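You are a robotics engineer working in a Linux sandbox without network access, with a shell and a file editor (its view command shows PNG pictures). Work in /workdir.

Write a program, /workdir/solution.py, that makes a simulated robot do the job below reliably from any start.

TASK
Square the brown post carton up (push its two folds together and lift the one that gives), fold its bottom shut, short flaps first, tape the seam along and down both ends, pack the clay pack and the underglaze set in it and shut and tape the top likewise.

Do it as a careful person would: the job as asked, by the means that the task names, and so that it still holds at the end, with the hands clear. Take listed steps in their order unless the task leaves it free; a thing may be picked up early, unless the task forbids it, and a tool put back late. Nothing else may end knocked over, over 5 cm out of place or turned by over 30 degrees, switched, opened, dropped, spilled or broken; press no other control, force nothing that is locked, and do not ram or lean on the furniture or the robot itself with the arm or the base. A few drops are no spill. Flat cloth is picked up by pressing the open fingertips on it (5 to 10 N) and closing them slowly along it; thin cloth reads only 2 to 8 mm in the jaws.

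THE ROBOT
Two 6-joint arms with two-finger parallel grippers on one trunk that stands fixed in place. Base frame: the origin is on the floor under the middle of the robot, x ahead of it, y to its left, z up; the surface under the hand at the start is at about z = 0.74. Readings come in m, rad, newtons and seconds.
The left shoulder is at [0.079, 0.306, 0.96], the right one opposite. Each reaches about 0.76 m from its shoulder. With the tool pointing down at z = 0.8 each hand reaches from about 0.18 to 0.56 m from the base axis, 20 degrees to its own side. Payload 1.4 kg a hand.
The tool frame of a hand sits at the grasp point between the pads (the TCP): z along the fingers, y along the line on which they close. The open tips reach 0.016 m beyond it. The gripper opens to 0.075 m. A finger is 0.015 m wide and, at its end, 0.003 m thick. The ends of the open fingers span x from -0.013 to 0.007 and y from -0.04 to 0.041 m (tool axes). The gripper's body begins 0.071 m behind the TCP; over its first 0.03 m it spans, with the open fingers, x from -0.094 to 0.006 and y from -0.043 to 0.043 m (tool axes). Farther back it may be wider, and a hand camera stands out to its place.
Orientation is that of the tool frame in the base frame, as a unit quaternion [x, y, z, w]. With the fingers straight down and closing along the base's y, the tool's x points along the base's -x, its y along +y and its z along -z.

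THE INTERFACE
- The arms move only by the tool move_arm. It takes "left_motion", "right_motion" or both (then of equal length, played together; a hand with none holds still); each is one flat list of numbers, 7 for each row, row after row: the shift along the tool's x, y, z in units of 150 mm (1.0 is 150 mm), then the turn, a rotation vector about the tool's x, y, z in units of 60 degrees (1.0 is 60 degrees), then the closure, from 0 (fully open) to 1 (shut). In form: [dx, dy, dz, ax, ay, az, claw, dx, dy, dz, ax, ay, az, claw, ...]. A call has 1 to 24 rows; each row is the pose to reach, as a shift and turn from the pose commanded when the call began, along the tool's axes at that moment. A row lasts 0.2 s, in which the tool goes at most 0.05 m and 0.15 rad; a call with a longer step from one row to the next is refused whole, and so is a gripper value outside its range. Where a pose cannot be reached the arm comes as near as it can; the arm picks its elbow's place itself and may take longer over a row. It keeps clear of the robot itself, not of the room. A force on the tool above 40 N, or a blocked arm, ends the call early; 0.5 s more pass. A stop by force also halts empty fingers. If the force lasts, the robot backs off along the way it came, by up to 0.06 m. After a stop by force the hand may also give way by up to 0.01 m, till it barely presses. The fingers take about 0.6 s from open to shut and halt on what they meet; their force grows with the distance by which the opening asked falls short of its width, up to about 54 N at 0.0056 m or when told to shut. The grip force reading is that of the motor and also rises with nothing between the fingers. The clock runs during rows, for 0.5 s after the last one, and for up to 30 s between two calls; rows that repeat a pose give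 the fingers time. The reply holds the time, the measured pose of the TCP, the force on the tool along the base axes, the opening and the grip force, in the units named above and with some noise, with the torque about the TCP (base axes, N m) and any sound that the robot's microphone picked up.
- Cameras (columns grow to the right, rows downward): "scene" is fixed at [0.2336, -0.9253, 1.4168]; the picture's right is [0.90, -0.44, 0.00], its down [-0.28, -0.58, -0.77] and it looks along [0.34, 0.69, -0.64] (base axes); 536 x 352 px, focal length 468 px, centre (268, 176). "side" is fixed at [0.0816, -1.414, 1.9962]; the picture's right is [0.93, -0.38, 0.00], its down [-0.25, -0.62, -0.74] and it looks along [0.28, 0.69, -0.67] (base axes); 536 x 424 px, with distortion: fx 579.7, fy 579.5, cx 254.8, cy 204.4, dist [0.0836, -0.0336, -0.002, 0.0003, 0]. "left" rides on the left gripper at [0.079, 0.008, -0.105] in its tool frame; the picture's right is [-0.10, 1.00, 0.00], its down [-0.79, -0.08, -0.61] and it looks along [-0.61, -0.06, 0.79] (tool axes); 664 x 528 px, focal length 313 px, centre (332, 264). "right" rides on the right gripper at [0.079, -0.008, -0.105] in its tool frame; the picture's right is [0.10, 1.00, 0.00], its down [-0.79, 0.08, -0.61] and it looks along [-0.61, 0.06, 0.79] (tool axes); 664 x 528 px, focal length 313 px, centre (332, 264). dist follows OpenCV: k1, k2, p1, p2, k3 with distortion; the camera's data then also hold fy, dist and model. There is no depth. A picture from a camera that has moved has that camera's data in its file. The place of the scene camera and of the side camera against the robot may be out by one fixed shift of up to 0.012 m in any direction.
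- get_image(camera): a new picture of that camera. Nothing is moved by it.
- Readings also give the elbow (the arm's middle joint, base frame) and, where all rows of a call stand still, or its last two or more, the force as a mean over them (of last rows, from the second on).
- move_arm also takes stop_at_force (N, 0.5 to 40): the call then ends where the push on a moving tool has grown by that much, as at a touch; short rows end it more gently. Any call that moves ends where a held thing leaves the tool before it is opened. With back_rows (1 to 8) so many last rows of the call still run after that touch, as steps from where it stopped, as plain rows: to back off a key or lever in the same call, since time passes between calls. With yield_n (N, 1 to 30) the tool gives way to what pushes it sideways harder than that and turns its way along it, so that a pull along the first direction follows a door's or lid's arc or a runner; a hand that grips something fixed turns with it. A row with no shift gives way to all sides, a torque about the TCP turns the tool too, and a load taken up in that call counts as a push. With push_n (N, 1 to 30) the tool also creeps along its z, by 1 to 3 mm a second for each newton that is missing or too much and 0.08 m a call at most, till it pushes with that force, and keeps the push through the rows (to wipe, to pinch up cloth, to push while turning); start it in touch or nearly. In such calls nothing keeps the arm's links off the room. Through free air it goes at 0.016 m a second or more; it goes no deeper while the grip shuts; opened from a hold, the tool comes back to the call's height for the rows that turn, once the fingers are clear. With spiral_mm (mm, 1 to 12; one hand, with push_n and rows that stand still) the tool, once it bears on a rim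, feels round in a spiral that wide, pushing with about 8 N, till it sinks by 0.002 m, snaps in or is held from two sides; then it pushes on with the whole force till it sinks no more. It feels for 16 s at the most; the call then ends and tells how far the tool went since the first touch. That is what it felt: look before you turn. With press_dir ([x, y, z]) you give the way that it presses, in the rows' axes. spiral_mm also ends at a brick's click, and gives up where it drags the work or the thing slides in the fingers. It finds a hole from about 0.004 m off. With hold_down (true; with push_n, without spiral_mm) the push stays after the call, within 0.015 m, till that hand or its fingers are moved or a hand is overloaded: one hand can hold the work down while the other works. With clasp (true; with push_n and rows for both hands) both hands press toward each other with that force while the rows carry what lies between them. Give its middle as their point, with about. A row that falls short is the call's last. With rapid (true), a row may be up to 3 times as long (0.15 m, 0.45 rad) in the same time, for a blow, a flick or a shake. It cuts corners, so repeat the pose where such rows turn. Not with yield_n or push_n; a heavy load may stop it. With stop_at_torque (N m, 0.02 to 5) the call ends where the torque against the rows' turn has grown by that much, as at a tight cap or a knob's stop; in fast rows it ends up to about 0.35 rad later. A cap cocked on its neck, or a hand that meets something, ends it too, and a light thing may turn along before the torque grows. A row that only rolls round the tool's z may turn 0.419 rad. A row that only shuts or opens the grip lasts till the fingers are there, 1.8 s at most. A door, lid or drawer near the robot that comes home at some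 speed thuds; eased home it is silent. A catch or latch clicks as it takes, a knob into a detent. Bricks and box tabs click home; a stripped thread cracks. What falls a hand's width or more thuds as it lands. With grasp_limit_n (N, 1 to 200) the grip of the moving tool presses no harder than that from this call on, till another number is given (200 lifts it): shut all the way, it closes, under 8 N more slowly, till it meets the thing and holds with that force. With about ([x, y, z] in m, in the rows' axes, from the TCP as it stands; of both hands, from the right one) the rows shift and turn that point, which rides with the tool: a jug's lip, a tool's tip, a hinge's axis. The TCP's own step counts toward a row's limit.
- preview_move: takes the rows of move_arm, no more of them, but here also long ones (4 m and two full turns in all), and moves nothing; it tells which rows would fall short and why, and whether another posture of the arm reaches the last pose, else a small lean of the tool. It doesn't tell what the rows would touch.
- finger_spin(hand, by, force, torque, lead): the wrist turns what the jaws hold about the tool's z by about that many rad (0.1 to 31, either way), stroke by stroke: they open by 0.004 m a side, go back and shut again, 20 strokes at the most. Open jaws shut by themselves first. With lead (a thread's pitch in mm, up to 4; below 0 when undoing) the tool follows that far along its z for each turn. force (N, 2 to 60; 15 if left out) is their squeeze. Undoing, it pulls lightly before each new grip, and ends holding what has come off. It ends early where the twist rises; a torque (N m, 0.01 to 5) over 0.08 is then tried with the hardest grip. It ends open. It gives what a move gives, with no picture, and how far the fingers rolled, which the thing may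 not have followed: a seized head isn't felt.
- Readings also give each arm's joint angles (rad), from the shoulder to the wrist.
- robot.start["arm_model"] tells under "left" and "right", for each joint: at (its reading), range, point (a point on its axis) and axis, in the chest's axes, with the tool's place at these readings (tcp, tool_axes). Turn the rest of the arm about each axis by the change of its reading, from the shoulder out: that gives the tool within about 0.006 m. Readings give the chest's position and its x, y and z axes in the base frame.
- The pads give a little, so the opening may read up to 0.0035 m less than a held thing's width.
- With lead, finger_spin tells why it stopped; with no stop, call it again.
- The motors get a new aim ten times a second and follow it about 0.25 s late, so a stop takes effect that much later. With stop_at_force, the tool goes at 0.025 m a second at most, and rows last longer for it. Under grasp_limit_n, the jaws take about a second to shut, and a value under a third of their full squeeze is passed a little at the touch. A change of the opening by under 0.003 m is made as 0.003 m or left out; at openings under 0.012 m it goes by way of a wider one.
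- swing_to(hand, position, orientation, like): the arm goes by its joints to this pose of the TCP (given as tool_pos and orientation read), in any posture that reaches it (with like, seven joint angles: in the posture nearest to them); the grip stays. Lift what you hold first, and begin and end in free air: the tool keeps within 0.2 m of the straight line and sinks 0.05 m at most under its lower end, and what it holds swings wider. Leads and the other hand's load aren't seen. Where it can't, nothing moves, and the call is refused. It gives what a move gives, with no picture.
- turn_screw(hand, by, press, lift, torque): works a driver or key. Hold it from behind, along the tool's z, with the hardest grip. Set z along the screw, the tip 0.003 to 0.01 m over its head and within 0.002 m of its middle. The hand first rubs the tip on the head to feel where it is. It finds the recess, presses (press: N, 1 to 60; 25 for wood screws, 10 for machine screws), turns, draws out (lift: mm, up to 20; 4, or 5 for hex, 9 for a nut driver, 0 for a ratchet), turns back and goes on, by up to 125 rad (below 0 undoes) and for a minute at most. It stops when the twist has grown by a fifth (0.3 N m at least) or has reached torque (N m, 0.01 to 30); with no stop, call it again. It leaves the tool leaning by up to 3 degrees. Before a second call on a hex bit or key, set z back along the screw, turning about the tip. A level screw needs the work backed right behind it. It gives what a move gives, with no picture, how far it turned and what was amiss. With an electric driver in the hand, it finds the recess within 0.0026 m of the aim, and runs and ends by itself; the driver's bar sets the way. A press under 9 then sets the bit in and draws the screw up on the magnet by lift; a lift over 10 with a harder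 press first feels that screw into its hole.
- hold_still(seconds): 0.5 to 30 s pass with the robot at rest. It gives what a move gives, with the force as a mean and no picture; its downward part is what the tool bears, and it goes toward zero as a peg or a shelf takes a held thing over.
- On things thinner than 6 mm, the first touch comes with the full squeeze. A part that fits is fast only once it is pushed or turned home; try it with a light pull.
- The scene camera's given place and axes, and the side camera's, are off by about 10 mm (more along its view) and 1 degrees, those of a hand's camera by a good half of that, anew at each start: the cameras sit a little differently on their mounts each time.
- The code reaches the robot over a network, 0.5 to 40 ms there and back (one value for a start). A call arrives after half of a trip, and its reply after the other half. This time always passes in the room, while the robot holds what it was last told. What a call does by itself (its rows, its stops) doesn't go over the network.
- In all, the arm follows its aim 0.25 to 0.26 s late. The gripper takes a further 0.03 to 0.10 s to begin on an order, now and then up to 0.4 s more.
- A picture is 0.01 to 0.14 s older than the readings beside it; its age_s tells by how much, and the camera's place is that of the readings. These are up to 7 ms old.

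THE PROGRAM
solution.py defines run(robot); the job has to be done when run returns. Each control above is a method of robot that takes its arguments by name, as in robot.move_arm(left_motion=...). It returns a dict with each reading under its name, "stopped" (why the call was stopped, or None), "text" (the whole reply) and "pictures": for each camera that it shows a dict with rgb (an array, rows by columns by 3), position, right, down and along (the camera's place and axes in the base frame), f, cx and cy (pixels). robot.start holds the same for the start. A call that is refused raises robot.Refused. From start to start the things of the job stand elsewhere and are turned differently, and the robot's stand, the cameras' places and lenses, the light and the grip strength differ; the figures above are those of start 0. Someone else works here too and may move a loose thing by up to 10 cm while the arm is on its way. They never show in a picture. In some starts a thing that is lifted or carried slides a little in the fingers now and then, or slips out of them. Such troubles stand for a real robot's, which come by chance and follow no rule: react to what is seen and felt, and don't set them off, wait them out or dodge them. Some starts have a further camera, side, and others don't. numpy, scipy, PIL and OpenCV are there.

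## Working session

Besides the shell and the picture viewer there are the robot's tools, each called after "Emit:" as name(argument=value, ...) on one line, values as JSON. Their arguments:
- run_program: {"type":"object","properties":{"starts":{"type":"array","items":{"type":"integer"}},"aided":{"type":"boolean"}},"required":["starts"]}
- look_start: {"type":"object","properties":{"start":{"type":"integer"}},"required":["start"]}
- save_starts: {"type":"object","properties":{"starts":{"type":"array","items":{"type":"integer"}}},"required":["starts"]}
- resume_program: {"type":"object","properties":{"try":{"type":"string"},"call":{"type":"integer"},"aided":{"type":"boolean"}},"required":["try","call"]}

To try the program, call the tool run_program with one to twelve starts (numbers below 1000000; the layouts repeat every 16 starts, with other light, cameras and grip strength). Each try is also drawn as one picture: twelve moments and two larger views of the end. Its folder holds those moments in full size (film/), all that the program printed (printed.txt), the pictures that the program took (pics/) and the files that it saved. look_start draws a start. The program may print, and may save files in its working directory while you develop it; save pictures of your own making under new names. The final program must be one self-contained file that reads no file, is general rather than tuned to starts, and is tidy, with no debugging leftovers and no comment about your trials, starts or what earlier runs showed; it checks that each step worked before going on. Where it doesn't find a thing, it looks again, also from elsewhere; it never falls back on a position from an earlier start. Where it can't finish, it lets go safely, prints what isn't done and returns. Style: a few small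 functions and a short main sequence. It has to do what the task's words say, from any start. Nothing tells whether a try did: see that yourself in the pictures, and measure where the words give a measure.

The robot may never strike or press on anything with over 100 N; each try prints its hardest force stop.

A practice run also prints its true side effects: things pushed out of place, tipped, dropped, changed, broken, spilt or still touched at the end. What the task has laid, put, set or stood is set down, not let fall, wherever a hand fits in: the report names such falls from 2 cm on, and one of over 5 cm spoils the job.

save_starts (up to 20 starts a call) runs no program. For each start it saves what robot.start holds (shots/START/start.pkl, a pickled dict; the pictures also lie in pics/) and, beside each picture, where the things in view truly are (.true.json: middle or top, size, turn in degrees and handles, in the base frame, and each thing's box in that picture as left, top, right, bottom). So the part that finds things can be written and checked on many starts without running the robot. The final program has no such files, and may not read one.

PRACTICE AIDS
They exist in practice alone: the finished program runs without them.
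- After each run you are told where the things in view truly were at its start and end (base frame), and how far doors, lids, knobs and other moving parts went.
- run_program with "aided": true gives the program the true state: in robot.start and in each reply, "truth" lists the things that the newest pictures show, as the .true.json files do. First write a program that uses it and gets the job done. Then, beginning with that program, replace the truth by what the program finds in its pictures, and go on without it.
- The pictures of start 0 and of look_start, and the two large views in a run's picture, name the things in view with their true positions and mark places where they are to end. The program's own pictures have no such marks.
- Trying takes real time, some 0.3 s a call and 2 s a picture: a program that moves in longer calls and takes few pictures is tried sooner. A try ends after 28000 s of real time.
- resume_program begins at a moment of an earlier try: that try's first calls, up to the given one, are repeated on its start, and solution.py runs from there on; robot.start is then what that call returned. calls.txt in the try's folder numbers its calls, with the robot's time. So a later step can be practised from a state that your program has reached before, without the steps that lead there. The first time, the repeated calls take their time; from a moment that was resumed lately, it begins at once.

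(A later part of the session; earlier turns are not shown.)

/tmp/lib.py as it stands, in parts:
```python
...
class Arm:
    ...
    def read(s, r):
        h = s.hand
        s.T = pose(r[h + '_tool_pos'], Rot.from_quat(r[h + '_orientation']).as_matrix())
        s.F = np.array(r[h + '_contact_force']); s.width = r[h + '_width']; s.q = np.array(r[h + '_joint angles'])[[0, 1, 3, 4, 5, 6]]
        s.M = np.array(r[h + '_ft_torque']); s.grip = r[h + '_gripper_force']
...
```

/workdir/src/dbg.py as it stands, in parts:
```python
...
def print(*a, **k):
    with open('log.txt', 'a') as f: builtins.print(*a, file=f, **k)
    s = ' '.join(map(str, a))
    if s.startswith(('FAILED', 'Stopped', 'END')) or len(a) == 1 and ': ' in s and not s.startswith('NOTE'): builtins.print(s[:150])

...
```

View /workdir/v/b.png

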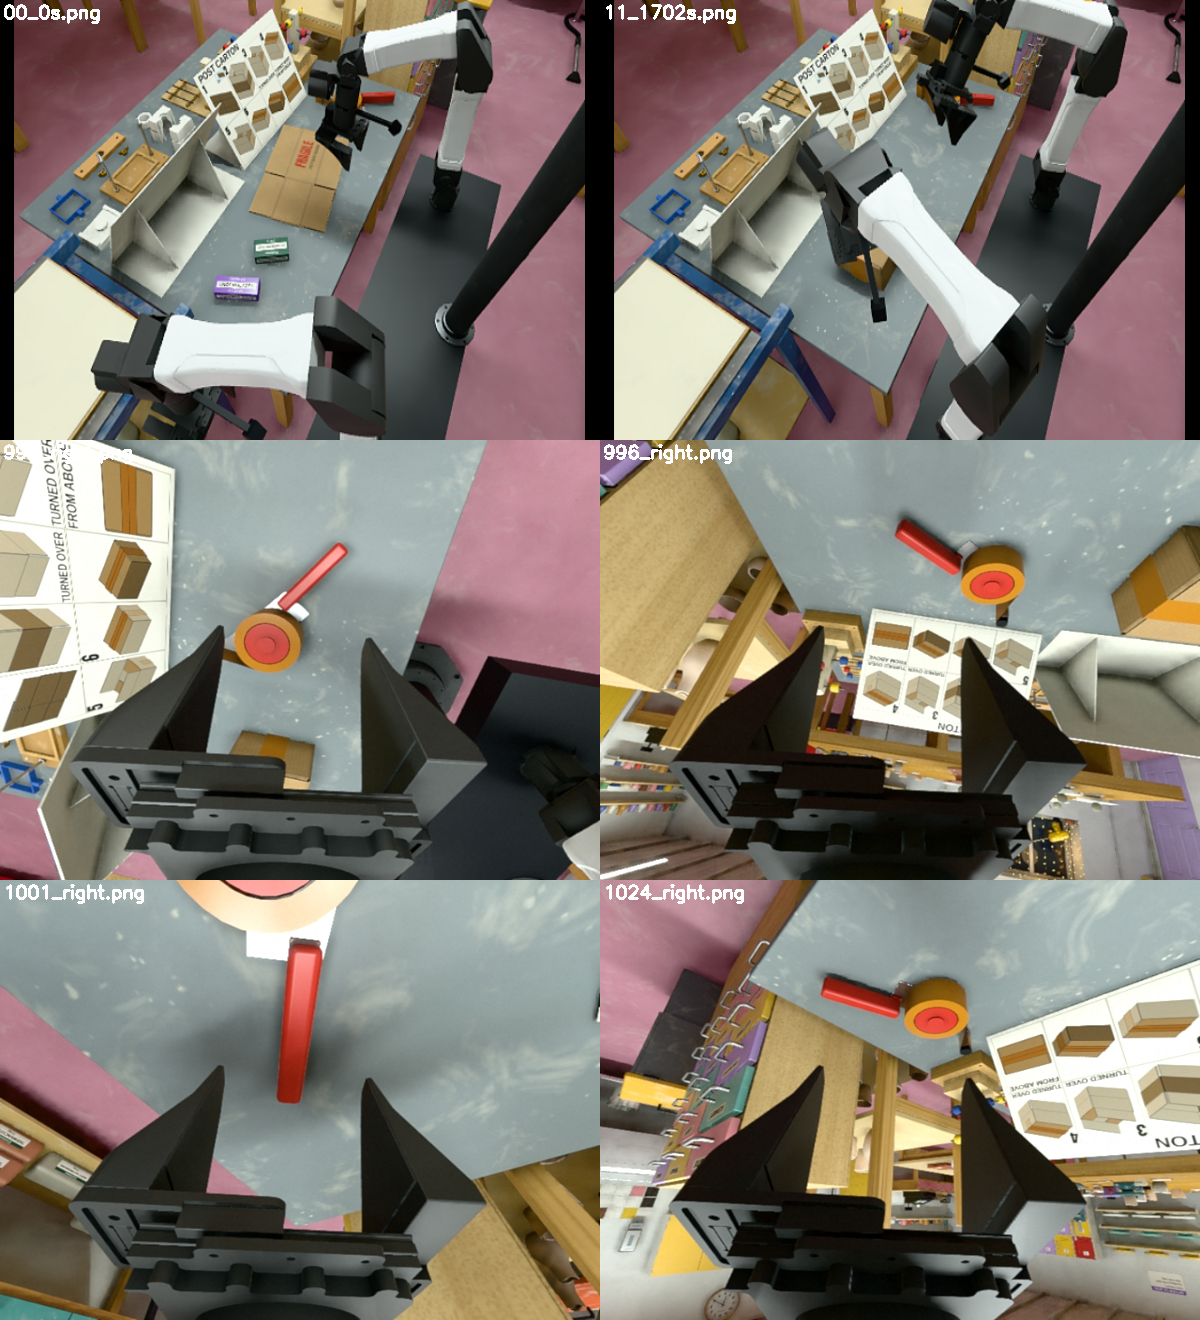

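```bash
cd /workdir; cmp solution.py runs/104_start97/solution.py && echo "same as run"; python3 -c "import ast;ast.parse(open('solution.py').read());print('parses')"; grep -nE "^import|^from" solution.py; grep -nE "\bopen\(|imread|imwrite|pickle|np\.load|np\.save|truth|debug|start [0-9]" solution.py; wc -l solution.py
```

```text
same as run
parses
6:from contextlib import suppress
7:from itertools import combinations
9:import cv2
10:import numpy as np
11:from scipy.optimize import least_squares
12:from scipy.spatial.transform import Rotation
168:        """How far the pose is from the end of a joint, in truth or by the readings; below zero it is out of reach."""
1516 solution.py
```

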